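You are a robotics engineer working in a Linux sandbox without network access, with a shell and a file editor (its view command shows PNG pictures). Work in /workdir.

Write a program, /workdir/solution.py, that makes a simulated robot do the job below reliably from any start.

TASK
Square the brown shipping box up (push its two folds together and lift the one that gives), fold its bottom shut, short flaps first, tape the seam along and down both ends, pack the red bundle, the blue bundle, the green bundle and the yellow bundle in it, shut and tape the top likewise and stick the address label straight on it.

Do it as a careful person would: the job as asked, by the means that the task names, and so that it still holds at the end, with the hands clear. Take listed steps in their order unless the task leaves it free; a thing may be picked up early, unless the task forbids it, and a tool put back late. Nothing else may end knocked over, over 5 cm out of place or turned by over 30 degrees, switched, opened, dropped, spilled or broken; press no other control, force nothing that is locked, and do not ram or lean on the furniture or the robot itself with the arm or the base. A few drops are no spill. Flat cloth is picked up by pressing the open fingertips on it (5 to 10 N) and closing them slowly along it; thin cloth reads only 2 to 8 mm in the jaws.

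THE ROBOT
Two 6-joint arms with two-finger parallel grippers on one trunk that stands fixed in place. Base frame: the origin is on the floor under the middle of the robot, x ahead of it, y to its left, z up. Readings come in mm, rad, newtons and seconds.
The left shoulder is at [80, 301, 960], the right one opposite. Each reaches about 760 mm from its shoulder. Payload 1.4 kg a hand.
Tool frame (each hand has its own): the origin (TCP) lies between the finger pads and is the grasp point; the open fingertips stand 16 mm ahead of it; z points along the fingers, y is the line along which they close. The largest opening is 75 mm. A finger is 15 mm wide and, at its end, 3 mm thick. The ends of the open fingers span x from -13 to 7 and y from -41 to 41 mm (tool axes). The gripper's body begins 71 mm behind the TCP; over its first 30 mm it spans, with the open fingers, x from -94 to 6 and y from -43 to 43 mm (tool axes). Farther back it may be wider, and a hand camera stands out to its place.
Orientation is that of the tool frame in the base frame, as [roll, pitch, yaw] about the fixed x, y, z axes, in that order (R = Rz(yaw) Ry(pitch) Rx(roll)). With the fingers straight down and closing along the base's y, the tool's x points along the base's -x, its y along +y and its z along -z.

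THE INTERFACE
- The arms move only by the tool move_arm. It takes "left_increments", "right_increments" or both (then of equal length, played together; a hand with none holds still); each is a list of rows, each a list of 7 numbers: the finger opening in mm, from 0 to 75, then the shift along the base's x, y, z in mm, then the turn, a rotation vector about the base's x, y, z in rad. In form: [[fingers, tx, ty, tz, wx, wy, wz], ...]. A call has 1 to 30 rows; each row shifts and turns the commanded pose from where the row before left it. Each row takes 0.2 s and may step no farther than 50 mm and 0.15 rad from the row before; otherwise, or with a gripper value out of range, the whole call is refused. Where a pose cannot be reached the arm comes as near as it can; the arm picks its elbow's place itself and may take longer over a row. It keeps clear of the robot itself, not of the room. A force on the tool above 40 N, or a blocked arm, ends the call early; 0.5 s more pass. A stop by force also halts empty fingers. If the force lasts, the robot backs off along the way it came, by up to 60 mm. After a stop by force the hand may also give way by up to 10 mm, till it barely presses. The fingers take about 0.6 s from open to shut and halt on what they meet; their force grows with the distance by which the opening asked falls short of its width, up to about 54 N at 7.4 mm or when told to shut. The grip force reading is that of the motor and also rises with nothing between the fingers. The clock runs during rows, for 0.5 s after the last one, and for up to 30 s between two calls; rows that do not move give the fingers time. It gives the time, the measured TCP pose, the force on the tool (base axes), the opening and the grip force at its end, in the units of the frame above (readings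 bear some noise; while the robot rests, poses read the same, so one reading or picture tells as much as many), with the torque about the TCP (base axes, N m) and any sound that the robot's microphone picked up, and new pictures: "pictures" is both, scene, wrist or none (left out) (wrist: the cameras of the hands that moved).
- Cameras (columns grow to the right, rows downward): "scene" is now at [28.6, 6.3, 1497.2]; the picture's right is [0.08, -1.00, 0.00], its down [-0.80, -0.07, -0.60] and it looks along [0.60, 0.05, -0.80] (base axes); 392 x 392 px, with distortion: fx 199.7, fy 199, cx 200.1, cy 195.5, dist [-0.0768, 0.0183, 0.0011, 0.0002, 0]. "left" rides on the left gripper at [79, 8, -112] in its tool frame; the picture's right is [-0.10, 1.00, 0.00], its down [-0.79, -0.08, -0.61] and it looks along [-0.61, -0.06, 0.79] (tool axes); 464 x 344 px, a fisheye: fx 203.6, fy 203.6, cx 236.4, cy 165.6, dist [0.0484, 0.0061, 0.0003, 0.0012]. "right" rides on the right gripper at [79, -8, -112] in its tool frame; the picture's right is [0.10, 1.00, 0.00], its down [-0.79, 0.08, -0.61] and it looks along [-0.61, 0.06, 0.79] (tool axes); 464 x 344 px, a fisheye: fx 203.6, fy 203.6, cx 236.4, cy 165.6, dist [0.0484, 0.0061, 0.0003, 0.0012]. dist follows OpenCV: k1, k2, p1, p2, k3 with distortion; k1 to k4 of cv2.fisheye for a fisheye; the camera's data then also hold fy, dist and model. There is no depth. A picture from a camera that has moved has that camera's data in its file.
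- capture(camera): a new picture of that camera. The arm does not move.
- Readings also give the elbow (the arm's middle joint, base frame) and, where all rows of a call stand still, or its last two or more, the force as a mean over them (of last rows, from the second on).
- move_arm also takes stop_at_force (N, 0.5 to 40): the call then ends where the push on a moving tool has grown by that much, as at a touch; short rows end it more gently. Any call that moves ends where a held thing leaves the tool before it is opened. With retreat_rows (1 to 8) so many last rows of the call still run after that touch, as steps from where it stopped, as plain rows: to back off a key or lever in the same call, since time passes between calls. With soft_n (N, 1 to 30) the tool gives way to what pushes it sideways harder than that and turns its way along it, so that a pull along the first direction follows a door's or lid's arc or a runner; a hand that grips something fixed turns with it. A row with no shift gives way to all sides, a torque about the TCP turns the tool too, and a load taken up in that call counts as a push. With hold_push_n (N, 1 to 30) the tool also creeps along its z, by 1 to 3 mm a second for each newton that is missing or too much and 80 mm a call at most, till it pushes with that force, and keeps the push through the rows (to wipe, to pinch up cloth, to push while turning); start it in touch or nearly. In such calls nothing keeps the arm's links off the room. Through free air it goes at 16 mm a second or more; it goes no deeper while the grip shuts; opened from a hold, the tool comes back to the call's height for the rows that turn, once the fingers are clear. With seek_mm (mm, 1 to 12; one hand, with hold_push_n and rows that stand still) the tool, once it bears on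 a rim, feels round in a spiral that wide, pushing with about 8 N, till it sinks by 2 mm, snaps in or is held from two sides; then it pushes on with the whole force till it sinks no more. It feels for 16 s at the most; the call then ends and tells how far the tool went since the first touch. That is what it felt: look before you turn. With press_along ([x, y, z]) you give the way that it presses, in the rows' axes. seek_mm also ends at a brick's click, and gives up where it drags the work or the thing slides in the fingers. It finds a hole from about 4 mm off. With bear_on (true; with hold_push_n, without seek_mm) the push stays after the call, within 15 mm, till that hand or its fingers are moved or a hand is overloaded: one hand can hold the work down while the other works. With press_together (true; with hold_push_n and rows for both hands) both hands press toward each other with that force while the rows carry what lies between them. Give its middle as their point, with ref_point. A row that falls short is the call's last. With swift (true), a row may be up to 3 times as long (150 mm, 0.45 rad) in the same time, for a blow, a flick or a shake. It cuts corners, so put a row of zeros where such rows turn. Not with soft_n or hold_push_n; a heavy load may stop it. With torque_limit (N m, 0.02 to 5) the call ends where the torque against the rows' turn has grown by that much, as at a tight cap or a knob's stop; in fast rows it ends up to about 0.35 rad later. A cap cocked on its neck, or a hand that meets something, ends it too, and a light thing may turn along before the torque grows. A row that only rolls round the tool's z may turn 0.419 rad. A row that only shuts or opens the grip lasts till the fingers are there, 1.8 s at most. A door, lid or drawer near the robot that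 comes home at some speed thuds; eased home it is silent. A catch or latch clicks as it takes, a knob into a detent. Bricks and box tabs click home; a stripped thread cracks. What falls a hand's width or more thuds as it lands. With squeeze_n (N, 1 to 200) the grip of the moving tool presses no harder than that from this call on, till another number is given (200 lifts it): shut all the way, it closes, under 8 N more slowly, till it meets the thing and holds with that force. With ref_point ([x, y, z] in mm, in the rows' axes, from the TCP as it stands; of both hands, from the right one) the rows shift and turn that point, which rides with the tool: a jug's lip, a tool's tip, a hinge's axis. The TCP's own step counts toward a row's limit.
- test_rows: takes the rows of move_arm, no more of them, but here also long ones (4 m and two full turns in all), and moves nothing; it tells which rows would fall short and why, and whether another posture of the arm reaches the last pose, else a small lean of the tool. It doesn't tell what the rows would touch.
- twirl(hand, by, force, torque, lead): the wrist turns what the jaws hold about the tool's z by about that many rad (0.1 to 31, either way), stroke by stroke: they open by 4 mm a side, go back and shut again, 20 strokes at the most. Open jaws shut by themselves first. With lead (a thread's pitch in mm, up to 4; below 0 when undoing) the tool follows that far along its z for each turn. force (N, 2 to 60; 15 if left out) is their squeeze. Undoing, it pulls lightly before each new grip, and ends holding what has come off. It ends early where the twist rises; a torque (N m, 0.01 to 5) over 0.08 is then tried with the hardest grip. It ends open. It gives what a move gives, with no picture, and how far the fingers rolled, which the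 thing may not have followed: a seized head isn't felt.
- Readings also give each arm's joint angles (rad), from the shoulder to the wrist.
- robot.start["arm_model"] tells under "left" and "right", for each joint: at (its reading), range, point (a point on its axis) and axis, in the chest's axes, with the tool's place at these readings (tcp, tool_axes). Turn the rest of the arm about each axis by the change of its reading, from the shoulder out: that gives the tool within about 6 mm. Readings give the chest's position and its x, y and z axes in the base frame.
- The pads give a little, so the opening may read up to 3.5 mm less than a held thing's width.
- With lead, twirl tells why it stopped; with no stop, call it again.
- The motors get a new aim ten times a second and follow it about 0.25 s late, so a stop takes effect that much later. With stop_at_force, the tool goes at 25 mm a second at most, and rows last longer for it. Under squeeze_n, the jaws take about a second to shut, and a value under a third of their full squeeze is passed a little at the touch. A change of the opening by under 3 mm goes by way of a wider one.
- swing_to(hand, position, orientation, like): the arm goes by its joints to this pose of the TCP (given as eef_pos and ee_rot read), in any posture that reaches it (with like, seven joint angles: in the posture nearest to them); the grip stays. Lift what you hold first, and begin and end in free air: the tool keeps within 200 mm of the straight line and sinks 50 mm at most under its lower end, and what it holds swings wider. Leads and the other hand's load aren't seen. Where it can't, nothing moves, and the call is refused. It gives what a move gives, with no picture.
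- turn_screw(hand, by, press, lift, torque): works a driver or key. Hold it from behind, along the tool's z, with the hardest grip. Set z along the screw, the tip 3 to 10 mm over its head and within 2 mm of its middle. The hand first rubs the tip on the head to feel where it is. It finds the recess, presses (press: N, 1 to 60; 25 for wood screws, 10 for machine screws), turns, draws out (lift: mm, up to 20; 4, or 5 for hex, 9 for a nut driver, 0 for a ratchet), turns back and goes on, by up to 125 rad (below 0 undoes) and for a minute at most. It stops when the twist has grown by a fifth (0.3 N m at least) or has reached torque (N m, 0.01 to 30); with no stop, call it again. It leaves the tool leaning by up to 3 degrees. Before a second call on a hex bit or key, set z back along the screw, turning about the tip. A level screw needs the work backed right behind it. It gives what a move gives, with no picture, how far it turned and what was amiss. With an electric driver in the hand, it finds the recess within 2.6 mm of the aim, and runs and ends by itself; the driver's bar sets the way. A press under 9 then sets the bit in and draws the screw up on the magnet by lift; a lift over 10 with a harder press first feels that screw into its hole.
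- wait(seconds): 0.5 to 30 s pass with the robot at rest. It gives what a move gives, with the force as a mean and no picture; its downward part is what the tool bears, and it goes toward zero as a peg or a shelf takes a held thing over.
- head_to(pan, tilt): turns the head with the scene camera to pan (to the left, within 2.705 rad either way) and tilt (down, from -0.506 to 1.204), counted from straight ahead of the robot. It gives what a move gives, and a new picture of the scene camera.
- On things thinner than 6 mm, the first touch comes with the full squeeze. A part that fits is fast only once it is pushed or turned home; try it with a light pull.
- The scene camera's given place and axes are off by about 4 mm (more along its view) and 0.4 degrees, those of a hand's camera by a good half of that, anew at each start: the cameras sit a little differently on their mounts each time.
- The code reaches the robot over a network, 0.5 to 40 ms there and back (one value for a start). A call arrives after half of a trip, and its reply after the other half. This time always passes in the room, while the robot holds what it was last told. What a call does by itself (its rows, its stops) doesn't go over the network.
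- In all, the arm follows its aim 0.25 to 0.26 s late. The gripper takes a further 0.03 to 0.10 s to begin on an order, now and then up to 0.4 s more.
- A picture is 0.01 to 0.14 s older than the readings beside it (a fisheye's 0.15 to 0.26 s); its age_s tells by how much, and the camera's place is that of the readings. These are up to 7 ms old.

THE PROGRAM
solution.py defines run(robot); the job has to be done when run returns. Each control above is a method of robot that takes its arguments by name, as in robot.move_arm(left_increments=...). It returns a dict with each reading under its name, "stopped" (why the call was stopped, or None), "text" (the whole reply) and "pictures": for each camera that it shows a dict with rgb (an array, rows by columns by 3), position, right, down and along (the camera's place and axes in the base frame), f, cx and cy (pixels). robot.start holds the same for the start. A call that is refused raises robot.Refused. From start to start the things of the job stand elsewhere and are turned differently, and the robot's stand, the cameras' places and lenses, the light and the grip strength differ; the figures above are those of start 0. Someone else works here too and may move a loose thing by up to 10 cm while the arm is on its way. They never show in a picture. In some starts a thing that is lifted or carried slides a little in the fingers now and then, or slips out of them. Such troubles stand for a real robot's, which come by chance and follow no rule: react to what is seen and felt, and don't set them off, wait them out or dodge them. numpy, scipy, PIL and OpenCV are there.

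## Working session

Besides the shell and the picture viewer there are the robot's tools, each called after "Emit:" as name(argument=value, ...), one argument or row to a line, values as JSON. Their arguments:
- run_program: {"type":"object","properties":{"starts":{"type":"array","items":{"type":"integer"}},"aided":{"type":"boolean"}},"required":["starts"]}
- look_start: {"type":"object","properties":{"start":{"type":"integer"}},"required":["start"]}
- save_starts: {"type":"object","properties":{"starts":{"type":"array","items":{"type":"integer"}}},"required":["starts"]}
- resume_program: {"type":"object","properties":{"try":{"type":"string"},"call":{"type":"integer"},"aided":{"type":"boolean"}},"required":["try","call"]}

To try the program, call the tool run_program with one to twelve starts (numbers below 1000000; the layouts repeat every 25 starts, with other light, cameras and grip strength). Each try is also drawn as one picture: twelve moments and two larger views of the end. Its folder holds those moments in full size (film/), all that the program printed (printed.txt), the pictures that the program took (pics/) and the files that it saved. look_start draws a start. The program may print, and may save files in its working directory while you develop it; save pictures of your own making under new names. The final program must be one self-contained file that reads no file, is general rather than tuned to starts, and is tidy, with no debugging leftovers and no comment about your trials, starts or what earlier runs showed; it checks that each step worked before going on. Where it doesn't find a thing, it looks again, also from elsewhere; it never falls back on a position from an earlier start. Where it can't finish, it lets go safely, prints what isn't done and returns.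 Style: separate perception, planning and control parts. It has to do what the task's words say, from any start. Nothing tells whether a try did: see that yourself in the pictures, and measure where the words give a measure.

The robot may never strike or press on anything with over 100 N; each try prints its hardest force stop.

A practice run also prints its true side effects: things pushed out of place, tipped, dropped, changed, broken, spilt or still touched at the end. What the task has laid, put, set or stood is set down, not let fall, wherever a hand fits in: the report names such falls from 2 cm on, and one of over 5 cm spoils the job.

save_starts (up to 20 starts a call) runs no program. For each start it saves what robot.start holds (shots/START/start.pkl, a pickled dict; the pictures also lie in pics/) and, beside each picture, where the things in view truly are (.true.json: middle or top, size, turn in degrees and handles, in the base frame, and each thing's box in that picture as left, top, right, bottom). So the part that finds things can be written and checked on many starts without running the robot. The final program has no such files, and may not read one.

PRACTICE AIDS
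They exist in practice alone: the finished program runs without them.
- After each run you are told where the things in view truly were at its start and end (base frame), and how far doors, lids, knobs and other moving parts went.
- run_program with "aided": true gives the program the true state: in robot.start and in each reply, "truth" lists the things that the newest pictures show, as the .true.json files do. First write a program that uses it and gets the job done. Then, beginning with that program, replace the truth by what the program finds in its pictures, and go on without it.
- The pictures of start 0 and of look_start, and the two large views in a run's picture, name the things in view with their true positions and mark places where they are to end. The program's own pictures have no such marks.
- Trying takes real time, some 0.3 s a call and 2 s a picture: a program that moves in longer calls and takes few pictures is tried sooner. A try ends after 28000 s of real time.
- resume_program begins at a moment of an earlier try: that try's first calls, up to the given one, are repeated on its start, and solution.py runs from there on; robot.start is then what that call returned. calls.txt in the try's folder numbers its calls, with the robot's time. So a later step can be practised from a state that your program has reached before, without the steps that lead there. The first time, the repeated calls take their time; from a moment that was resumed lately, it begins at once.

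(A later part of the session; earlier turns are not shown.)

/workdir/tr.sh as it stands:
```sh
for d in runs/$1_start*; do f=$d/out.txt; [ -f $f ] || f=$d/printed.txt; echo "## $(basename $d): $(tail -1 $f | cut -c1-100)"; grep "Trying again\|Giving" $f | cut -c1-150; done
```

Emit:
run_program(
  starts=[186,187,189,190,191,192,193,194,195,196,197,198],
  aided=true,
)

```text
start 186: the program ran to its end; ended at 1218 s after 732 calls; force stops 0; side effects: none; picture: runs/084_start186/film.png
truly, at the start (base frame, mm): red bundle middle [451.0, 224.0, 757.0], turned -163.0 degrees; brown shipping box inside top [415.0, 10.0, 828.0], turned -90.0 degrees; blue bundle middle [369.0, 366.0, 757.0], turned 157.0 degrees; green bundle middle [608.0, 211.0, 757.0], turned -113.0 degrees; yellow bundle middle [552.0, 377.0, 757.0], turned 79.0 degrees; address label middle [435.0, -520.0, 815.0], turned -90.0 degrees; brown shipping box back bottom flap middle [366.0, -160.0, 752.0], turned to 0.0 degrees (shut 90.0, open 0.0); brown shipping box front bottom flap middle [366.0, 10.0, 742.0], turned to 0.0 degrees (shut 90.0, open 0.0); brown shipping box left bottom flap middle [370.0, 45.0, 749.0], turned to 0.0 degrees (shut 90.0, open 0.0); brown shipping box back wall middle [460.0, -160.0, 752.0], turned to 178.0 degrees (shut 90.0, open 0.0); brown shipping box left wall middle [460.0, 45.0, 749.0], turned to 2.0 degrees (shut 90.0, open 0.0); brown shipping box back top flap middle [554.0, -160.0, 752.0], turned to 0.0 degrees (shut 90.0, open 0.0); brown shipping box front top flap middle [554.0, 10.0, 742.0], turned to 0.0 degrees (shut 90.0, open 0.0); brown shipping box left top flap middle [550.0, 45.0, 749.0], turned to 0.0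 degrees (shut 90.0, open 0.0); blue tape gun middle [473.0, -376.0, 769.0], turned 2.0 degrees
truly, at the end (base frame, mm): brown shipping box middle [437.0, 8.0, 792.0], turned -180.0 degrees; red bundle middle [474.0, 140.0, 764.0], turned -178.0 degrees; brown shipping box inside top [436.0, 94.0, 748.0], turned -180.0 degrees; blue bundle middle [473.0, 66.0, 764.0], turned -178.0 degrees; green bundle middle [479.0, 139.0, 798.0], turned -178.0 degrees; yellow bundle middle [486.0, 66.0, 798.0], turned 2.0 degrees; address label middle [439.0, 53.0, 846.0], turned -88.0 degrees; label feeder middle [461.0, -520.0, 777.0], turned -90.0 degrees; blue tape gun middle [481.0, -354.0, 769.0], turned 2.0 degrees
truly, parts that move: brown shipping box back bottom flap turns from 90 (shut) to 0 (open) degrees: 0 at the start, 0 to 90.3 on the way, 90 at the end; brown shipping box front bottom flap turns from 90 (shut) to 0 (open) degrees: 0 at the start, -2.1 to 90.3 on the way, 90 at the end; brown shipping box left bottom flap turns from 90 (shut) to 0 (open) degrees: 0 at the start, 0 to 151.9 on the way, 89.7 at the end; brown shipping box back wall turns from 90 (shut) to 0 (open) degrees: 178 at the start, 45 to 178 on the way, 92.2 at the end; brown shipping box left wall turns from 90 (shut) to 0 (open) degrees: 2 at the start, 2 to 135 on the way, 87.8 at the end; brown shipping box back top flap turns from 90 (shut) to 0 (open) degrees: 0 at the start, -10.1 to 90.3 on the way, 90 at the end; brown shipping box front top flap turns from 90 (shut) to 0 (open) degrees: 0 at the start, -1.1 to 90.3 on the way, 89.6 at the end; brown shipping box left top flap turns from 90 (shut) to 0 (open) degrees: 0 at the start, -1.9 to 105.2 on the way, 89.7 at the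 end

start 187: the program ran to its end; ended at 1144 s after 679 calls; force stops 0; side effects: none; picture: runs/084_start187/film.png
truly, at the start (base frame, mm): brown shipping box middle [434.0, 64.0, 742.0], turned -64.0 degrees; red bundle middle [368.0, 257.0, 757.0], turned -5.0 degrees; brown shipping box inside top [394.0, 44.0, 828.0], turned -64.0 degrees; blue bundle middle [410.0, 425.0, 757.0], turned -144.0 degrees; green bundle middle [610.0, 252.0, 757.0], turned -4.0 degrees; yellow bundle middle [635.0, 396.0, 757.0], turned 177.0 degrees; address label middle [554.0, -482.0, 815.0], turned -97.0 degrees; brown shipping box front bottom flap middle [349.0, 22.0, 742.0], turned to 0.0 degrees (shut 90.0, open 0.0); brown shipping box left bottom flap middle [337.0, 56.0, 749.0], turned to 0.0 degrees (shut 90.0, open 0.0); brown shipping box back bottom flap middle [424.0, -130.0, 752.0], turned to 0.0 degrees (shut 90.0, open 0.0); brown shipping box left wall middle [418.0, 95.0, 749.0], turned to 2.0 degrees (shut 90.0, open 0.0); brown shipping box back wall middle [508.0, -89.0, 752.0], turned to 178.0 degrees (shut 90.0, open 0.0); brown shipping box left top flap middle [499.0, 135.0, 749.0], turned to 0.0 degrees (shut 90.0, open 0.0); brown shipping box front top flap middle [518.0, 105.0, 742.0], turned to 0.0 degrees (shut 90.0, open 0.0); brown shipping box back top flap middle [593.0, -47.0, 752.0], turned to 0.0 degrees (shut 90.0, open 0.0); blue tape gun middle [550.0, -324.0, 769.0], turned -1.0 degrees
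truly, at the end (base frame, mm): brown shipping box middle [441.0, 4.0, 792.0], turned 179.0 degrees; red bundle middle [486.0, 136.0, 764.0], turned 0.0 degrees; brown shipping box inside top [443.0, 91.0, 748.0], turned 179.0 degrees; blue bundle middle [479.0, 62.0, 764.0], turned -179.0 degrees; green bundle middle [490.0, 135.0, 798.0], turned 1.0 degrees; yellow bundle middle [492.0, 62.0, 798.0], turned -178.0 degrees; address label middle [446.0, 56.0, 845.0], turned -89.0 degrees; label feeder middle [582.0, -484.0, 777.0], turned -97.0 degrees
truly, parts that move: brown shipping box front bottom flap turns from 90 (shut) to 0 (open) degrees: 0 at the start, -1.4 to 90.3 on the way, 90 at the end; brown shipping box left bottom flap turns from 90 (shut) to 0 (open) degrees: 0 at the start, 0 to 154.3 on the way, 89.7 at the end; brown shipping box back bottom flap turns from 90 (shut) to 0 (open) degrees: 0 at the start, 0 to 90.3 on the way, 90 at the end; brown shipping box left wall turns from 90 (shut) to 0 (open) degrees: 2 at the start, 2 to 135 on the way, 87.8 at the end; brown shipping box back wall turns from 90 (shut) to 0 (open) degrees: 178 at the start, 45 to 178 on the way, 92.2 at the end; brown shipping box left top flap turns from 90 (shut) to 0 (open) degrees: 0 at the start, -0.4 to 105.2 on the way, 89.7 at the end; brown shipping box front top flap turns from 90 (shut) to 0 (open) degrees: 0 at the start, -0.4 to 90.3 on the way, 89.8 at the end; brown shipping box back top flap turns from 90 (shut) to 0 (open) degrees: 0 at the start, -9.9 to 90.3 on the way, 90 at the end

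start 189: the program ran to its end; ended at 1018 s after 610 calls; force stops 0; side effects: none; picture: runs/084_start189/film.png
truly, at the start (base frame, mm): red bundle middle [392.0, 443.0, 757.0], turned -12.0 degrees; brown shipping box inside top [471.0, 186.0, 828.0], turned -73.0 degrees; blue bundle middle [421.0, 597.0, 757.0], turned 101.0 degrees; green bundle middle [558.0, 465.0, 757.0], turned 7.0 degrees; yellow bundle middle [558.0, 618.0, 757.0], turned 168.0 degrees; address label middle [535.0, -362.0, 815.0], turned -70.0 degrees; brown shipping box back bottom flap middle [473.0, 9.0, 752.0], turned to 0.0 degrees (shut 90.0, open 0.0); brown shipping box front bottom flap middle [424.0, 172.0, 742.0], turned to 0.0 degrees (shut 90.0, open 0.0); brown shipping box left bottom flap middle [417.0, 206.0, 749.0], turned to 0.0 degrees (shut 90.0, open 0.0); brown shipping box back wall middle [563.0, 36.0, 752.0], turned to 178.0 degrees (shut 90.0, open 0.0); blue tape gun middle [523.0, -163.0, 769.0], turned 5.0 degrees; brown shipping box left wall middle [503.0, 233.0, 749.0], turned to 2.0 degrees (shut 90.0, open 0.0); brown shipping box back top flap middle [653.0, 64.0, 752.0], turned to 0.0 degrees (shut 90.0, open 0.0)
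truly, at the end (base frame, mm): brown shipping box middle [446.0, 5.0, 792.0], turned 179.0 degrees; red bundle middle [488.0, 137.0, 764.0], turned -1.0 degrees; brown shipping box inside top [448.0, 92.0, 748.0], turned 179.0 degrees; blue bundle middle [492.0, 64.0, 764.0], turned 1.0 degrees; green bundle middle [495.0, 135.0, 798.0], turned 1.0 degrees; yellow bundle middle [497.0, 63.0, 798.0], turned -179.0 degrees; address label middle [448.0, 53.0, 845.0], turned -91.0 degrees
truly, parts that move: brown shipping box back bottom flap turns from 90 (shut) to 0 (open) degrees: 0 at the start, -0.4 to 90.4 on the way, 90 at the end; brown shipping box front bottom flap turns from 90 (shut) to 0 (open) degrees: 0 at the start, 0 to 90.3 on the way, 90 at the end; brown shipping box left bottom flap turns from 90 (shut) to 0 (open) degrees: 0 at the start, 0 to 150.1 on the way, 89.7 at the end; brown shipping box back wall turns from 90 (shut) to 0 (open) degrees: 178 at the start, 45 to 178 on the way, 92.2 at the end; brown shipping box left wall turns from 90 (shut) to 0 (open) degrees: 2 at the start, 2 to 135 on the way, 87.8 at the end; brown shipping box back top flap turns from 90 (shut) to 0 (open) degrees: 0 at the start, -9.9 to 90.3 on the way, 90 at the end; brown shipping box left top flap turns from 90 (shut) to 0 (open) degrees: 0 at the start, -3.4 to 105.2 on the way, 89.7 at the end; brown shipping box front top flap turns from 90 (shut) to 0 (open) degrees: 0 at the start, -0.4 to 90.3 on the way, 90 at the end

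start 190: the program ran to its end; ended at 1108 s after 649 calls; force stops 0; side effects: none; picture: runs/084_start190/film.png
truly, at the start (base frame, mm): red bundle middle [313.0, 309.0, 757.0], turned -164.0 degrees; brown shipping box inside top [392.0, 70.0, 828.0], turned -94.0 degrees; blue bundle middle [415.0, 498.0, 757.0], turned 19.0 degrees; green bundle middle [531.0, 251.0, 757.0], turned -19.0 degrees; yellow bundle middle [509.0, 371.0, 757.0], turned 156.0 degrees; address label middle [456.0, -493.0, 815.0], turned -126.0 degrees; brown shipping box back bottom flap middle [332.0, -96.0, 752.0], turned to 0.0 degrees (shut 90.0, open 0.0); brown shipping box front bottom flap middle [343.0, 73.0, 742.0], turned to 0.0 degrees (shut 90.0, open 0.0); brown shipping box left bottom flap middle [349.0, 108.0, 749.0], turned to 0.0 degrees (shut 90.0, open 0.0); brown shipping box back wall middle [425.0, -102.0, 752.0], turned to 178.0 degrees (shut 90.0, open 0.0); brown shipping box left wall middle [439.0, 102.0, 749.0], turned to 2.0 degrees (shut 90.0, open 0.0); brown shipping box back top flap middle [519.0, -109.0, 752.0], turned to 0.0 degrees (shut 90.0, open 0.0); brown shipping box front top flap middle [530.0, 61.0, 742.0], turned to 0.0 degrees (shut 90.0, open 0.0); brown shipping box left top flap middle [528.0, 96.0, 749.0], turned to 0.0 degrees (shut 90.0, open 0.0); blue tape gun middle [451.0, -312.0, 769.0], turned -4.0 degrees
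truly, at the end (base frame, mm): brown shipping box middle [443.0, 0.0, 792.0], turned 179.0 degrees; red bundle middle [482.0, 132.0, 764.0], turned -179.0 degrees; brown shipping box inside top [445.0, 87.0, 748.0], turned 179.0 degrees; blue bundle middle [487.0, 58.0, 764.0], turned 3.0 degrees; green bundle middle [492.0, 133.0, 798.0], turned 1.0 degrees; yellow bundle middle [494.0, 57.0, 798.0], turned -179.0 degrees; address label middle [442.0, 42.0, 845.0], turned -91.0 degrees; label feeder middle [477.0, -508.0, 777.0], turned -126.0 degrees; blue tape gun middle [456.0, -313.0, 769.0], turned -5.0 degrees
truly, parts that move: brown shipping box back bottom flap turns from 90 (shut) to 0 (open) degrees: 0 at the start, 0 to 90.3 on the way, 90 at the end; brown shipping box front bottom flap turns from 90 (shut) to 0 (open) degrees: 0 at the start, -2.5 to 90.3 on the way, 90 at the end; brown shipping box left bottom flap turns from 90 (shut) to 0 (open) degrees: 0 at the start, 0 to 154 on the way, 89.7 at the end; brown shipping box back wall turns from 90 (shut) to 0 (open) degrees: 178 at the start, 45 to 178 on the way, 92.2 at the end; brown shipping box left wall turns from 90 (shut) to 0 (open) degrees: 2 at the start, 2 to 135 on the way, 87.8 at the end; brown shipping box back top flap turns from 90 (shut) to 0 (open) degrees: 0 at the start, -9.9 to 90.3 on the way, 90 at the end; brown shipping box front top flap turns from 90 (shut) to 0 (open) degrees: 0 at the start, -1.6 to 90.3 on the way, 89.8 at the end; brown shipping box left top flap turns from 90 (shut) to 0 (open) degrees: 0 at the start, 0 to 105.2 on the way, 89.7 at the end

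start 191: the program ran to its end; ended at 1126 s after 670 calls; force stops 0; side effects: none; picture: runs/084_start191/film.png
truly, at the start (base frame, mm): red bundle middle [417.0, 372.0, 757.0], turned -3.0 degrees; brown shipping box inside top [429.0, 197.0, 828.0], turned -95.0 degrees; blue bundle middle [436.0, 491.0, 757.0], turned 28.0 degrees; green bundle middle [666.0, 172.0, 757.0], turned -71.0 degrees; yellow bundle middle [681.0, 365.0, 757.0], turned -81.0 degrees; address label middle [446.0, -404.0, 815.0], turned -73.0 degrees; brown shipping box back bottom flap middle [364.0, 32.0, 752.0], turned to 0.0 degrees (shut 90.0, open 0.0); brown shipping box back wall middle [458.0, 23.0, 752.0], turned to 178.0 degrees (shut 90.0, open 0.0); brown shipping box left bottom flap middle [387.0, 236.0, 749.0], turned to 0.0 degrees (shut 90.0, open 0.0); brown shipping box front bottom flap middle [380.0, 201.0, 742.0], turned to 0.0 degrees (shut 90.0, open 0.0); brown shipping box left wall middle [476.0, 228.0, 749.0], turned to 2.0 degrees (shut 90.0, open 0.0); brown shipping box back top flap middle [551.0, 15.0, 752.0], turned to 0.0 degrees (shut 90.0, open 0.0); blue tape gun middle [501.0, -199.0, 769.0], turned -9.0 degrees; brown shipping box left top flap middle [566.0, 219.0, 749.0], turned to 0.0 degrees (shut 90.0, open 0.0); brown shipping box front top flap middle [566.0, 184.0, 742.0], turned to 0.0 degrees (shut 90.0, open 0.0)
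truly, at the end (base frame, mm): brown shipping box middle [450.0, 4.0, 792.0], turned 179.0 degrees; red bundle middle [494.0, 136.0, 764.0], turned 1.0 degrees; brown shipping box inside top [451.0, 90.0, 748.0], turned 179.0 degrees; blue bundle middle [493.0, 60.0, 764.0], turned 0.0 degrees; green bundle middle [498.0, 134.0, 798.0], turned 2.0 degrees; yellow bundle middle [500.0, 60.0, 798.0], turned -1.0 degrees; address label middle [449.0, 50.0, 845.0], turned -89.0 degrees; label feeder middle [471.0, -396.0, 777.0], turned -73.0 degrees
truly, parts that move: brown shipping box back bottom flap turns from 90 (shut) to 0 (open) degrees: 0 at the start, -0.1 to 90.3 on the way, 90 at the end; brown shipping box back wall turns from 90 (shut) to 0 (open) degrees: 178 at the start, 45 to 178 on the way, 92.2 at the end; brown shipping box left bottom flap turns from 90 (shut) to 0 (open) degrees: 0 at the start, 0 to 153.3 on the way, 89.7 at the end; brown shipping box front bottom flap turns from 90 (shut) to 0 (open) degrees: 0 at the start, 0 to 90.3 on the way, 90 at the end; brown shipping box left wall turns from 90 (shut) to 0 (open) degrees: 2 at the start, 2 to 135 on the way, 87.8 at the end; brown shipping box back top flap turns from 90 (shut) to 0 (open) degrees: 0 at the start, -10.4 to 90.3 on the way, 90 at the end; brown shipping box left top flap turns from 90 (shut) to 0 (open) degrees: 0 at the start, 0 to 105.2 on the way, 89.7 at the end; brown shipping box front top flap turns from 90 (shut) to 0 (open) degrees: 0 at the start, -0.5 to 90.3 on the way, 89.9 at the end

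start 192: the program ran to its end; ended at 1083 s after 637 calls; force stops 0; side effects: none; picture: runs/084_start192/film.png
truly, at the start (base frame, mm): red bundle middle [360.0, 444.0, 757.0], turned -62.0 degrees; brown shipping box inside top [415.0, 210.0, 828.0], turned -90.0 degrees; blue bundle middle [444.0, 586.0, 757.0], turned -2.0 degrees; green bundle middle [588.0, 402.0, 757.0], turned -172.0 degrees; yellow bundle middle [619.0, 515.0, 757.0], turned -2.0 degrees; address label middle [435.0, -320.0, 815.0], turned -90.0 degrees; brown shipping box back bottom flap middle [366.0, 40.0, 752.0], turned to 0.0 degrees (shut 90.0, open 0.0); brown shipping box left bottom flap middle [370.0, 245.0, 749.0], turned to 0.0 degrees (shut 90.0, open 0.0); brown shipping box front bottom flap middle [366.0, 210.0, 742.0], turned to 0.0 degrees (shut 90.0, open 0.0); brown shipping box left wall middle [460.0, 245.0, 749.0], turned to 2.0 degrees (shut 90.0, open 0.0); brown shipping box back wall middle [460.0, 40.0, 752.0], turned to 178.0 degrees (shut 90.0, open 0.0); brown shipping box left top flap middle [550.0, 245.0, 749.0], turned to 0.0 degrees (shut 90.0, open 0.0); brown shipping box back top flap middle [554.0, 40.0, 752.0], turned to 0.0 degrees (shut 90.0, open 0.0); blue tape gun middle [473.0, -176.0, 769.0], turned 2.0 degrees; label feeder middle [461.0, -320.0, 777.0], turned -90.0 degrees
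truly, at the end (base frame, mm): brown shipping box middle [443.0, 4.0, 792.0], turned 179.0 degrees; red bundle middle [480.0, 136.0, 764.0], turned -179.0 degrees; brown shipping box inside top [444.0, 91.0, 748.0], turned 179.0 degrees; blue bundle middle [487.0, 62.0, 764.0], turned 1.0 degrees; green bundle middle [491.0, 135.0, 798.0], turned -178.0 degrees; yellow bundle middle [494.0, 63.0, 798.0], turned 0.0 degrees; address label middle [442.0, 47.0, 845.0], turned -91.0 degrees; label feeder middle [461.0, -320.0, 777.0], turned -90.0 degrees
truly, parts that move: brown shipping box back bottom flap turns from 90 (shut) to 0 (open) degrees: 0 at the start, -0.7 to 90.3 on the way, 90 at the end; brown shipping box left bottom flap turns from 90 (shut) to 0 (open) degrees: 0 at the start, 0 to 149.5 on the way, 89.7 at the end; brown shipping box front bottom flap turns from 90 (shut) to 0 (open) degrees: 0 at the start, -1.8 to 90.3 on the way, 90 at the end; brown shipping box left wall turns from 90 (shut) to 0 (open) degrees: 2 at the start, 2 to 135 on the way, 87.8 at the end; brown shipping box back wall turns from 90 (shut) to 0 (open) degrees: 178 at the start, 45 to 178 on the way, 92.2 at the end; brown shipping box left top flap turns from 90 (shut) to 0 (open) degrees: 0 at the start, -1.4 to 105.2 on the way, 89.7 at the end; brown shipping box back top flap turns from 90 (shut) to 0 (open) degrees: 0 at the start, -10.2 to 90.3 on the way, 90 at the end; brown shipping box front top flap turns from 90 (shut) to 0 (open) degrees: 0 at the start, -0.9 to 90.3 on the way, 90 at the end

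start 193: the program ran to its end; ended at 1119 s after 666 calls; force stops 0; side effects: none; picture: runs/084_start193/film.png
truly, at the start (base frame, mm): red bundle middle [339.0, 324.0, 757.0], turned -179.0 degrees; brown shipping box inside top [402.0, 110.0, 828.0], turned -89.0 degrees; blue bundle middle [341.0, 440.0, 757.0], turned 157.0 degrees; green bundle middle [543.0, 494.0, 757.0], turned -18.0 degrees; yellow bundle middle [563.0, 364.0, 757.0], turned 54.0 degrees; address label middle [449.0, -427.0, 815.0], turned -127.0 degrees; brown shipping box back bottom flap middle [355.0, -61.0, 752.0], turned to 0.0 degrees (shut 90.0, open 0.0); brown shipping box front bottom flap middle [352.0, 109.0, 742.0], turned to 0.0 degrees (shut 90.0, open 0.0); brown shipping box left bottom flap middle [356.0, 144.0, 749.0], turned to 0.0 degrees (shut 90.0, open 0.0); brown shipping box back wall middle [449.0, -59.0, 752.0], turned to 178.0 degrees (shut 90.0, open 0.0); brown shipping box left wall middle [446.0, 146.0, 749.0], turned to 2.0 degrees (shut 90.0, open 0.0); brown shipping box back top flap middle [543.0, -57.0, 752.0], turned to 0.0 degrees (shut 90.0, open 0.0); blue tape gun middle [422.0, -245.0, 769.0], turned 1.0 degrees; brown shipping box front top flap middle [540.0, 112.0, 742.0], turned to 0.0 degrees (shut 90.0, open 0.0); brown shipping box left top flap middle [536.0, 147.0, 749.0], turned to 0.0 degrees (shut 90.0, open 0.0)
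truly, at the end (base frame, mm): brown shipping box middle [445.0, 11.0, 792.0], turned 180.0 degrees; red bundle middle [483.0, 144.0, 764.0], turned -177.0 degrees; brown shipping box inside top [445.0, 98.0, 748.0], turned 180.0 degrees; blue bundle middle [483.0, 71.0, 764.0], turned -178.0 degrees; green bundle middle [491.0, 144.0, 798.0], turned 1.0 degrees; yellow bundle middle [493.0, 71.0, 798.0], turned -1.0 degrees; address label middle [444.0, 57.0, 845.0], turned -89.0 degrees; label feeder middle [470.0, -442.0, 777.0], turned -127.0 degrees
truly, parts that move: brown shipping box back bottom flap turns from 90 (shut) to 0 (open) degrees: 0 at the start, -0.8 to 90.4 on the way, 90 at the end; brown shipping box front bottom flap turns from 90 (shut) to 0 (open) degrees: 0 at the start, -0.2 to 90.3 on the way, 90 at the end; brown shipping box left bottom flap turns from 90 (shut) to 0 (open) degrees: 0 at the start, 0 to 145.2 on the way, 89.7 at the end; brown shipping box back wall turns from 90 (shut) to 0 (open) degrees: 178 at the start, 45 to 178 on the way, 92.2 at the end; brown shipping box left wall turns from 90 (shut) to 0 (open) degrees: 2 at the start, 2 to 135 on the way, 87.8 at the end; brown shipping box back top flap turns from 90 (shut) to 0 (open) degrees: 0 at the start, -9.9 to 90.3 on the way, 90 at the end; brown shipping box front top flap turns from 90 (shut) to 0 (open) degrees: 0 at the start, -1.2 to 90.3 on the way, 89.9 at the end; brown shipping box left top flap turns from 90 (shut) to 0 (open) degrees: 0 at the start, 0 to 105.2 on the way, 89.7 at the end

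start 194: the program ran to its end; ended at 1140 s after 701 calls; force stops 0; side effects: none; picture: runs/084_start194/film.png
truly, at the start (base frame, mm): brown shipping box middle [446.0, 40.0, 742.0], turned -77.0 degrees; red bundle middle [484.0, 256.0, 757.0], turned 108.0 degrees; brown shipping box inside top [403.0, 30.0, 828.0], turned -77.0 degrees; blue bundle middle [409.0, 463.0, 757.0], turned 8.0 degrees; green bundle middle [659.0, 259.0, 757.0], turned -145.0 degrees; yellow bundle middle [672.0, 436.0, 757.0], turned 142.0 degrees; address label middle [567.0, -515.0, 815.0], turned -77.0 degrees; brown shipping box left bottom flap middle [350.0, 53.0, 749.0], turned to 0.0 degrees (shut 90.0, open 0.0); brown shipping box left wall middle [438.0, 74.0, 749.0], turned to 2.0 degrees (shut 90.0, open 0.0); brown shipping box front bottom flap middle [355.0, 18.0, 742.0], turned to 0.0 degrees (shut 90.0, open 0.0); brown shipping box back bottom flap middle [394.0, -147.0, 752.0], turned to 0.0 degrees (shut 90.0, open 0.0); brown shipping box left top flap middle [525.0, 95.0, 749.0], turned to 0.0 degrees (shut 90.0, open 0.0); brown shipping box front top flap middle [537.0, 62.0, 742.0], turned to 0.0 degrees (shut 90.0, open 0.0); brown shipping box back wall middle [485.0, -125.0, 752.0], turned to 178.0 degrees (shut 90.0, open 0.0); brown shipping box back top flap middle [576.0, -104.0, 752.0], turned to 0.0 degrees (shut 90.0, open 0.0)
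truly, at the end (base frame, mm): brown shipping box middle [435.0, 9.0, 792.0], turned 179.0 degrees; red bundle middle [475.0, 138.0, 764.0], turned -178.0 degrees; brown shipping box inside top [436.0, 96.0, 748.0], turned 179.0 degrees; blue bundle middle [475.0, 69.0, 764.0], turned 0.0 degrees; green bundle middle [484.0, 139.0, 798.0], turned -178.0 degrees; yellow bundle middle [485.0, 69.0, 798.0], turned -177.0 degrees; address label middle [440.0, 49.0, 845.0], turned -90.0 degrees
truly, parts that move: brown shipping box left bottom flap turns from 90 (shut) to 0 (open) degrees: 0 at the start, 0 to 154.2 on the way, 89.7 at the end; brown shipping box left wall turns from 90 (shut) to 0 (open) degrees: 2 at the start, 2 to 135 on the way, 87.8 at the end; brown shipping box front bottom flap turns from 90 (shut) to 0 (open) degrees: 0 at the start, 0 to 90.3 on the way, 90 at the end; brown shipping box back bottom flap turns from 90 (shut) to 0 (open) degrees: 0 at the start, -0.2 to 90.3 on the way, 90 at the end; brown shipping box left top flap turns from 90 (shut) to 0 (open) degrees: 0 at the start, -4.3 to 105.2 on the way, 89.8 at the end; brown shipping box front top flap turns from 90 (shut) to 0 (open) degrees: 0 at the start, -0.9 to 90.3 on the way, 90 at the end; brown shipping box back wall turns from 90 (shut) to 0 (open) degrees: 178 at the start, 45 to 178 on the way, 92.2 at the end; brown shipping box back top flap turns from 90 (shut) to 0 (open) degrees: 0 at the start, -10.3 to 90.3 on the way, 90 at the end

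start 195: the program ran to its end; ended at 1041 s after 617 calls; force stops 0; side effects: none; picture: runs/084_start195/film.png
truly, at the start (base frame, mm): brown shipping box middle [457.0, 182.0, 742.0], turned -55.0 degrees; red bundle middle [354.0, 405.0, 757.0], turned 144.0 degrees; brown shipping box inside top [420.0, 156.0, 828.0], turned -55.0 degrees; blue bundle middle [371.0, 553.0, 757.0], turned -167.0 degrees; green bundle middle [622.0, 369.0, 757.0], turned -175.0 degrees; yellow bundle middle [695.0, 477.0, 757.0], turned 38.0 degrees; address label middle [353.0, -395.0, 815.0], turned -117.0 degrees; brown shipping box front bottom flap middle [380.0, 128.0, 742.0], turned to 0.0 degrees (shut 90.0, open 0.0); brown shipping box left bottom flap middle [363.0, 159.0, 749.0], turned to 0.0 degrees (shut 90.0, open 0.0); brown shipping box left wall middle [437.0, 211.0, 749.0], turned to 2.0 degrees (shut 90.0, open 0.0); brown shipping box back bottom flap middle [476.0, -11.0, 752.0], turned to 0.0 degrees (shut 90.0, open 0.0); brown shipping box left top flap middle [511.0, 262.0, 749.0], turned to 0.0 degrees (shut 90.0, open 0.0); brown shipping box front top flap middle [534.0, 235.0, 742.0], turned to 0.0 degrees (shut 90.0, open 0.0); blue tape gun middle [435.0, -201.0, 769.0], turned 4.0 degrees; brown shipping box back wall middle [553.0, 42.0, 752.0], turned to 178.0 degrees (shut 90.0, open 0.0); brown shipping box back top flap middle [631.0, 95.0, 752.0], turned to 0.0 degrees (shut 90.0, open 0.0)
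truly, at the end (base frame, mm): brown shipping box middle [435.0, 9.0, 792.0], turned 180.0 degrees; red bundle middle [471.0, 142.0, 764.0], turned -179.0 degrees; brown shipping box inside top [436.0, 96.0, 748.0], turned 180.0 degrees; blue bundle middle [472.0, 68.0, 764.0], turned -179.0 degrees; green bundle middle [483.0, 142.0, 798.0], turned -179.0 degrees; yellow bundle middle [485.0, 67.0, 798.0], turned 1.0 degrees; address label middle [433.0, 50.0, 845.0], turned -92.0 degrees; label feeder middle [376.0, -406.0, 777.0], turned -117.0 degrees
truly, parts that move: brown shipping box front bottom flap turns from 90 (shut) to 0 (open) degrees: 0 at the start, 0 to 90.3 on the way, 90 at the end; brown shipping box left bottom flap turns from 90 (shut) to 0 (open) degrees: 0 at the start, 0 to 150.8 on the way, 89.7 at the end; brown shipping box left wall turns from 90 (shut) to 0 (open) degrees: 2 at the start, 2 to 135 on the way, 87.8 at the end; brown shipping box back bottom flap turns from 90 (shut) to 0 (open) degrees: 0 at the start, -0.5 to 90.3 on the way, 90 at the end; brown shipping box left top flap turns from 90 (shut) to 0 (open) degrees: 0 at the start, 0 to 105.2 on the way, 89.7 at the end; brown shipping box front top flap turns from 90 (shut) to 0 (open) degrees: 0 at the start, -0.3 to 90.3 on the way, 89.9 at the end; brown shipping box back wall turns from 90 (shut) to 0 (open) degrees: 178 at the start, 45 to 178 on the way, 92.2 at the end; brown shipping box back top flap turns from 90 (shut) to 0 (open) degrees: 0 at the start, -9.8 to 90.3 on the way, 90 at the end

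start 196: the program ran to its end; ended at 1263 s after 776 calls; force stops 0; side effects: none; picture: runs/084_start196/film.png
truly, at the start (base frame, mm): brown shipping box middle [522.0, 151.0, 742.0], turned -78.0 degrees; red bundle middle [742.0, 162.0, 757.0], turned -110.0 degrees; brown shipping box inside top [478.0, 141.0, 828.0], turned -78.0 degrees; blue bundle middle [468.0, 405.0, 757.0], turned -7.0 degrees; green bundle middle [641.0, 351.0, 757.0], turned 9.0 degrees; yellow bundle middle [727.0, 434.0, 757.0], turned -7.0 degrees; address label middle [557.0, -405.0, 815.0], turned -119.0 degrees; brown shipping box back bottom flap middle [467.0, -36.0, 752.0], turned to 0.0 degrees (shut 90.0, open 0.0); brown shipping box front bottom flap middle [430.0, 130.0, 742.0], turned to 0.0 degrees (shut 90.0, open 0.0); brown shipping box left bottom flap middle [427.0, 166.0, 749.0], turned to 0.0 degrees (shut 90.0, open 0.0); brown shipping box back wall middle [559.0, -15.0, 752.0], turned to 178.0 degrees (shut 90.0, open 0.0); brown shipping box left wall middle [514.0, 185.0, 749.0], turned to 2.0 degrees (shut 90.0, open 0.0)
truly, at the end (base frame, mm): brown shipping box middle [477.0, 10.0, 792.0], turned 180.0 degrees; red bundle middle [514.0, 145.0, 764.0], turned 180.0 degrees; brown shipping box inside top [478.0, 97.0, 748.0], turned 180.0 degrees; blue bundle middle [517.0, 71.0, 764.0], turned -1.0 degrees; green bundle middle [523.0, 143.0, 798.0], turned 1.0 degrees; yellow bundle middle [526.0, 72.0, 798.0], turned -1.0 degrees; address label middle [477.0, 54.0, 845.0], turned -91.0 degrees
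truly, parts that move: brown shipping box back bottom flap turns from 90 (shut) to 0 (open) degrees: 0 at the start, -0.2 to 90.3 on the way, 90 at the end; brown shipping box front bottom flap turns from 90 (shut) to 0 (open) degrees: 0 at the start, -1.8 to 90.3 on the way, 90 at the end; brown shipping box left bottom flap turns from 90 (shut) to 0 (open) degrees: 0 at the start, 0 to 153.4 on the way, 89.7 at the end; brown shipping box back wall turns from 90 (shut) to 0 (open) degrees: 178 at the start, 45 to 178 on the way, 92.2 at the end; brown shipping box left wall turns from 90 (shut) to 0 (open) degrees: 2 at the start, 2 to 135 on the way, 87.8 at the end; brown shipping box left top flap turns from 90 (shut) to 0 (open) degrees: 0 at the start, 0 to 105.2 on the way, 89.7 at the end; brown shipping box back top flap turns from 90 (shut) to 0 (open) degrees: 0 at the start, -9.8 to 90.3 on the way, 90 at the end; brown shipping box right bottom flap turns from 90 (shut) to 0 (open) degrees: -0 at the start, -0 to 152.8 on the way, 89.7 at the end

start 197: the program ran to its end; ended at 1124 s after 680 calls; force stops 0; side effects: none; picture: runs/084_start197/film.png
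truly, at the start (base frame, mm): red bundle middle [422.0, 293.0, 757.0], turned -11.0 degrees; brown shipping box inside top [438.0, 74.0, 828.0], turned -72.0 degrees; blue bundle middle [478.0, 444.0, 757.0], turned 98.0 degrees; green bundle middle [600.0, 335.0, 757.0], turned 176.0 degrees; yellow bundle middle [657.0, 499.0, 757.0], turned -44.0 degrees; address label middle [595.0, -440.0, 815.0], turned -118.0 degrees; brown shipping box front bottom flap middle [391.0, 58.0, 742.0], turned to 0.0 degrees (shut 90.0, open 0.0); brown shipping box left bottom flap middle [384.0, 93.0, 749.0], turned to 0.0 degrees (shut 90.0, open 0.0); brown shipping box back bottom flap middle [445.0, -103.0, 752.0], turned to 0.0 degrees (shut 90.0, open 0.0); brown shipping box left wall middle [470.0, 121.0, 749.0], turned to 2.0 degrees (shut 90.0, open 0.0); brown shipping box back wall middle [534.0, -74.0, 752.0], turned to 178.0 degrees (shut 90.0, open 0.0); brown shipping box left top flap middle [555.0, 149.0, 749.0], turned to 0.0 degrees (shut 90.0, open 0.0); brown shipping box front top flap middle [570.0, 117.0, 742.0], turned to 0.0 degrees (shut 90.0, open 0.0); brown shipping box back top flap middle [623.0, -44.0, 752.0], turned to 0.0 degrees (shut 90.0, open 0.0)
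truly, at the end (base frame, mm): brown shipping box middle [437.0, 8.0, 792.0], turned 180.0 degrees; red bundle middle [479.0, 140.0, 764.0], turned 2.0 degrees; brown shipping box inside top [438.0, 95.0, 748.0], turned 180.0 degrees; blue bundle middle [480.0, 70.0, 764.0], turned -180.0 degrees; green bundle middle [485.0, 141.0, 798.0], turned -178.0 degrees; yellow bundle middle [486.0, 67.0, 798.0], turned -1.0 degrees; address label middle [438.0, 56.0, 845.0], turned -90.0 degrees
truly, parts that move: brown shipping box front bottom flap turns from 90 (shut) to 0 (open) degrees: 0 at the start, -1.1 to 90.3 on the way, 90 at the end; brown shipping box left bottom flap turns from 90 (shut) to 0 (open) degrees: 0 at the start, 0 to 152.4 on the way, 89.7 at the end; brown shipping box back bottom flap turns from 90 (shut) to 0 (open) degrees: 0 at the start, -0.2 to 90.3 on the way, 90 at the end; brown shipping box left wall turns from 90 (shut) to 0 (open) degrees: 2 at the start, 2 to 135 on the way, 87.8 at the end; brown shipping box back wall turns from 90 (shut) to 0 (open) degrees: 178 at the start, 45 to 178 on the way, 92.2 at the end; brown shipping box left top flap turns from 90 (shut) to 0 (open) degrees: 0 at the start, -1.1 to 105.2 on the way, 89.7 at the end; brown shipping box front top flap turns from 90 (shut) to 0 (open) degrees: 0 at the start, -2 to 90.3 on the way, 89.6 at the end; brown shipping box back top flap turns from 90 (shut) to 0 (open) degrees: 0 at the start, -10.2 to 90.3 on the way, 90 at the end

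start 198: the program ran to its end; ended at 1140 s after 675 calls; force stops 0; side effects: none; picture: runs/084_start198/film.png
truly, at the start (base frame, mm): red bundle middle [525.0, 355.0, 757.0], turned -162.0 degrees; brown shipping box inside top [471.0, 134.0, 828.0], turned -110.0 degrees; blue bundle middle [449.0, 493.0, 757.0], turned -107.0 degrees; green bundle middle [689.0, 375.0, 757.0], turned -88.0 degrees; yellow bundle middle [648.0, 539.0, 757.0], turned 105.0 degrees; address label middle [549.0, -399.0, 815.0], turned -82.0 degrees; brown shipping box back bottom flap middle [368.0, -9.0, 752.0], turned to 0.0 degrees (shut 90.0, open 0.0); brown shipping box back wall middle [456.0, -41.0, 752.0], turned to 178.0 degrees (shut 90.0, open 0.0); brown shipping box front bottom flap middle [425.0, 151.0, 742.0], turned to 0.0 degrees (shut 90.0, open 0.0); brown shipping box left bottom flap middle [440.0, 182.0, 749.0], turned to 0.0 degrees (shut 90.0, open 0.0); brown shipping box back top flap middle [545.0, -72.0, 752.0], turned to 0.0 degrees (shut 90.0, open 0.0); brown shipping box left wall middle [525.0, 152.0, 749.0], turned to 2.0 degrees (shut 90.0, open 0.0); brown shipping box left top flap middle [610.0, 122.0, 749.0], turned to 0.0 degrees (shut 90.0, open 0.0)
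truly, at the end (base frame, mm): brown shipping box middle [437.0, 5.0, 792.0], turned -180.0 degrees; red bundle middle [472.0, 137.0, 764.0], turned -178.0 degrees; brown shipping box inside top [437.0, 92.0, 748.0], turned -180.0 degrees; blue bundle middle [475.0, 63.0, 764.0], turned -177.0 degrees; green bundle middle [484.0, 136.0, 798.0], turned -178.0 degrees; yellow bundle middle [487.0, 62.0, 798.0], turned 2.0 degrees; address label middle [437.0, 43.0, 845.0], turned -90.0 degrees
truly, parts that move: brown shipping box back bottom flap turns from 90 (shut) to 0 (open) degrees: 0 at the start, 0 to 90.3 on the way, 90 at the end; brown shipping box back wall turns from 90 (shut) to 0 (open) degrees: 178 at the start, 45 to 178 on the way, 92.2 at the end; brown shipping box front bottom flap turns from 90 (shut) to 0 (open) degrees: 0 at the start, -2.2 to 90.3 on the way, 90 at the end; brown shipping box left bottom flap turns from 90 (shut) to 0 (open) degrees: 0 at the start, 0 to 152.8 on the way, 89.7 at the end; brown shipping box back top flap turns from 90 (shut) to 0 (open) degrees: 0 at the start, -10.2 to 90.3 on the way, 90 at the end; brown shipping box left wall turns from 90 (shut) to 0 (open) degrees: 2 at the start, 2 to 103.1 on the way, 87.8 at the end; brown shipping box left top flap turns from 90 (shut) to 0 (open) degrees: 0 at the start, 0 to 105.2 on the way, 89.7 at the end; brown shipping box front top flap turns from 90 (shut) to 0 (open) degrees: 0 at the start, -0.6 to 90.3 on the way, 89.6 at the end
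```

```bash
cd /workdir && sh tr.sh 084; cat src/c3_eyes.py
```

```text
## 084_start186: END call 732 real 1389 cpu 166
Trying again: the robot stopped a move (stopped in row 6 (left hand): the held thing left the tool; the commanded pose is now the measured one).
## 084_start187: END call 679 real 1292 cpu 135
## 084_start189: END call 610 real 1137 cpu 105
## 084_start190: END call 649 real 1328 cpu 137
## 084_start191: END call 670 real 1334 cpu 124
## 084_start192: END call 637 real 1262 cpu 125
## 084_start193: END call 666 real 1274 cpu 136
## 084_start194: END call 701 real 1339 cpu 139
## 084_start195: END call 617 real 1205 cpu 114
## 084_start196: END call 776 real 1419 cpu 145
Trying again: the robot stopped a move (stopped in row 6 (left hand): the held thing left the tool; the commanded pose is now the measured one).
Trying again: the robot stopped a move (stopped in row 6 (left hand): the held thing left the tool; the commanded pose is now the measured one).
## 084_start197: END call 680 real 1281 cpu 127
## 084_start198: END call 675 real 1298 cpu 132
# ============================================================================
# Perception: keeping the scene up to date
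# ============================================================================
class Eyes:
    """Finds the things in views and notes them in the scene."""
    # where on the table a thing is sought: height of its frame, middle and half size of the region, turns
    REGIONS = {"box": ((260, 0, 0), (400, 520), range(-45, 46, 5)),
               "gun": ((300, -300, 29), (380, 420), range(0, 360, 10)),
               "feeder": ((250, -370, 75), (300, 270), range(-60, 61, 10)),
               **{colour: ((300, 230, 17), (340, 460), range(0, 360, 15)) for colour in BUNDLES}}
    SURE = {"box": 0.7, "gun": 0.45, "feeder": 0.72, **{colour: 0.42 for colour in BUNDLES}}

    def __init__(self, scene):
        self.scene, self.lit_card, self.doubted = scene, None, []

    def survey(self, view):
        """Find the furniture, in a view that the arms keep out of."""
        self.scene.places.update(table=find_table(view), leaflet=find_leaflet(view))

    def find(self, name, views, behind=()):
        """Fit a thing where it is thought to be, else search for it. Gives the sighting, if there is one."""
        scene = self.scene
        if name == "gun" and scene.gun_stance is None:
            return self.find_fallen_gun(views)
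        parts, others = scene.parts(name), scene.blocks(name, "table", *behind)
        middle, half, turns = self.REGIONS[name]
        around, expected = scene.places["table"] @ pose(middle), None
        if scene.knows(name):
            expected = Sighting(views, lambda: parts, scene.frame(name), others)
            if name == "box":
                around, half = scene.frame(name), (380, 380)

        def credible(sighting):
            hidden = expected and expected.shown < 0.6
            strayed = expected and gap(sighting.place, scene.frame(name))[0] > 130
            return sighting.shown > 0.5 and scene.on_table(sighting.place) and not (strayed and hidden)

        sightings = [expected] if expected else []
        confirmed = expected and expected.worth > self.SURE[name] + 0.12 and (
            name == "box" or expected.shown > 0.6 and gap(expected.place, scene.frame(name))[0] < 25)
        if not confirmed:
            guesses = [place for view in views for place in likely_places(view, parts, around, half, turns, others)]
            sightings += filter(credible, (Sighting(views, lambda: parts, guess, others) for guess in guesses))
        best = max(sightings, key=lambda s: s.worth * (0.5 + 0.5 * s.shown) + 0.08 * (s is expected), default=None)
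        stayed = name in BUNDLES and best is expected is not None and near(best.place, scene.frame(name), 12, 0.2)
        if not best or best.worth < (0.26 if stayed else self.SURE[name]):      # a hand's shadow greys a bundle
            return None
        if name == "feeder":        # its own shadow skews its outline, but not the label's
            best.place[:3, :3] = Sighting(views, lambda: [LABEL], best.place).place[:3, :3]
        scene.put(name, best.place)
        return best

    def stays(self, name, view):
        """Whether a bundle's band is still between the jaws. If it was found here once more, that counts for more."""
        frame, doubted = self.scene.frame(name), self.doubted
        band = apply(frame, lattice(range(-16, 17, 4), range(-16, 17, 4), [17]))[None]
        clear = view.sample(band, view.clear)
        if view.pose[2, 3] < frame[2, 3] + 55 or clear.mean() < 0.2 or any(near(frame, T, 15, 0.2) for T in doubted):
            return True
        if np.average(likeness(view.sample(band, view.balanced), name), weights=clear) > 0.42:
            return True
        doubted.append(frame)
        return False

    def find_fallen_gun(self, views):
        scene, found = self.scene, {}
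        for scene.gun_stance in range(len(GUN_STANCES)):
            scene.places.pop("gun", None)
            if sighting := self.find("gun", views, ["leaflet"]):
                found[scene.gun_stance] = sighting
        scene.gun_stance = max(found, key=lambda stance: found[stance].explains, default=None)
        if found:
            scene.put("gun", found[scene.gun_stance].place)
        return found.get(scene.gun_stance)

    def brightness(self, view, box):
        """Of the box's top, against the table's."""
        height = max(part.corners()[:, 2].max() for part in box.parts)
        top = apply(box.foot, lattice(range(-60, 61, 10), range(-60, 61, 10), [height]))
        table = apply(self.scene.places["table"], lattice(range(30, 400, 20), range(-600, 600, 20), [0]))
        return np.divide(*(np.median(view.sample(points[None]).mean(-1)) for points in (top, table)))

    def turned(self, view, after, before):
        """Whether the box was turned. Its outlines are alike, but an open end looks dark, and a shut one taped."""
        def fit(box):
            sighting = Sighting([view], lambda: box.parts, box.foot, self.scene.blocks("box", "table"))
            box = box.changed(foot=sighting.place)
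            lit = ramp(self.brightness(view, box) / self.lit_card, 0.98, 1.14)
            if box.upright and box.upper == box.SHUT:
                return sighting.worth + 0.2 * ramp(self.tape(view, box).mean(), 0.3, 0.8), box
            return sighting.worth + 0.06 * (1 - lit if box.upright else lit), box

        guesses = [after, before]
        if not after.upright:       # on its narrow wall, it may topple on
            guesses.append(after.changed(stance=ry(90) @ after.stance).settled())
        worths, boxes = zip(*map(fit, guesses))
        best = np.argmax([worths[0] + 0.03, *worths[1:]])
        self.scene.box = boxes[best]
        return guesses[best] is not before

    @staticmethod
    def grasp(arm, views):
        """The tool's pose in the frame of what it holds, which may have slid between the pads."""
        pads = pose(R=rx(90))
        parts = [part.at(inv(pads)) for part in arm.held]
        sighting = Sighting(views, lambda: parts, arm.pose @ pads)
        return arm.grasp @ pads @ inv(sighting.place) @ arm.pose if sighting.worth > 0.4 else arm.grasp

    def packed(self, name, view, guess=None):
        """Whether a bundle's band shows in the box. If so, the bundle's place there is noted."""
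        foot, layer = self.scene.box.foot, len(self.scene.packed) // 2
        patch = Patch(view, foot @ pose(EZ * (42 + 34 * layer)), (115, 80), 2.0)
        band = np.argwhere(cv2.erode(np.uint8(patch.evidence(name) > 0), np.ones((3, 3))))[:, ::-1]
        if len(band) * patch.pitch ** 2 < 350:
            return False
        if guess is None:
            guess = patch.frame @ pose((*(patch.corner + patch.pitch * np.median(band, axis=0)), -17))
        self.scene.packed[name] = inv(foot) @ Sighting([view], lambda: PARTS[name], guess).place
        return True

    @staticmethod
    def tape(view, box):
        """Where tape shows over the seam: at points from the lid's far end on, and last on the near wall."""
        seam = np.vstack([lattice(np.arange(110, -111, -10), [0], [0]),
                          lattice([-box.LENGTH / 2], [0], (-14, -24, -34))])
        points = apply(box.foot @ box.lid, seam[:, None] + np.outer((-6, 6, -65, -50, 50, 65), EY))
        red, green, _ = np.moveaxis(view.sample(points, view.balanced), -1, 0) + 1
        redder, brighter = (c[:, :2].min(1) / np.median(c[:, 2:], axis=1) for c in (red / green, red))
        return np.r_[redder[:-3], (redder * brighter)[-3:].mean()] > 1.12       # seen at a slant, it shines pale

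    def label_taken(self, views):
        """Whether the feeder's top shows dark where the label lay."""
        points = apply(self.scene.frame("feeder"), lattice(range(-10, 51, 10), range(-25, 26, 10), [0]))[None]
        return sum(np.sum(np.sign(view.sample(points).mean(-1) - 0.85 * np.median(view.rgb[view.clear > 0]))
                          * view.sample(points, view.clear)) for view in views) <= 0

    @staticmethod
    def label(views, guess):
        """The label's frame, if it shows near the guess."""
        sighting = Sighting(views, lambda: [LABEL], guess)
        return sighting.place if sighting.worth > 0.5 else None

    def shear(self, views, guesses):
        """Fit the box with the angle between its walls left open, from the best of some guessed boxes."""
        def fit(box):
            return Sighting(views, lambda angle: sheared(angle).parts, box.foot, others, [box.shear], [4])

        def sheared(angle):
            return guesses[0].changed(shear=np.clip(angle, Carton.FLAT, Carton.OVERBENT))

        others = self.scene.blocks("box", "table")
        best = max(map(fit, guesses), key=lambda s: s.worth)
        self.scene.box = sheared(*best.unknowns).changed(foot=best.place)
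        return self.scene.box.shear
```

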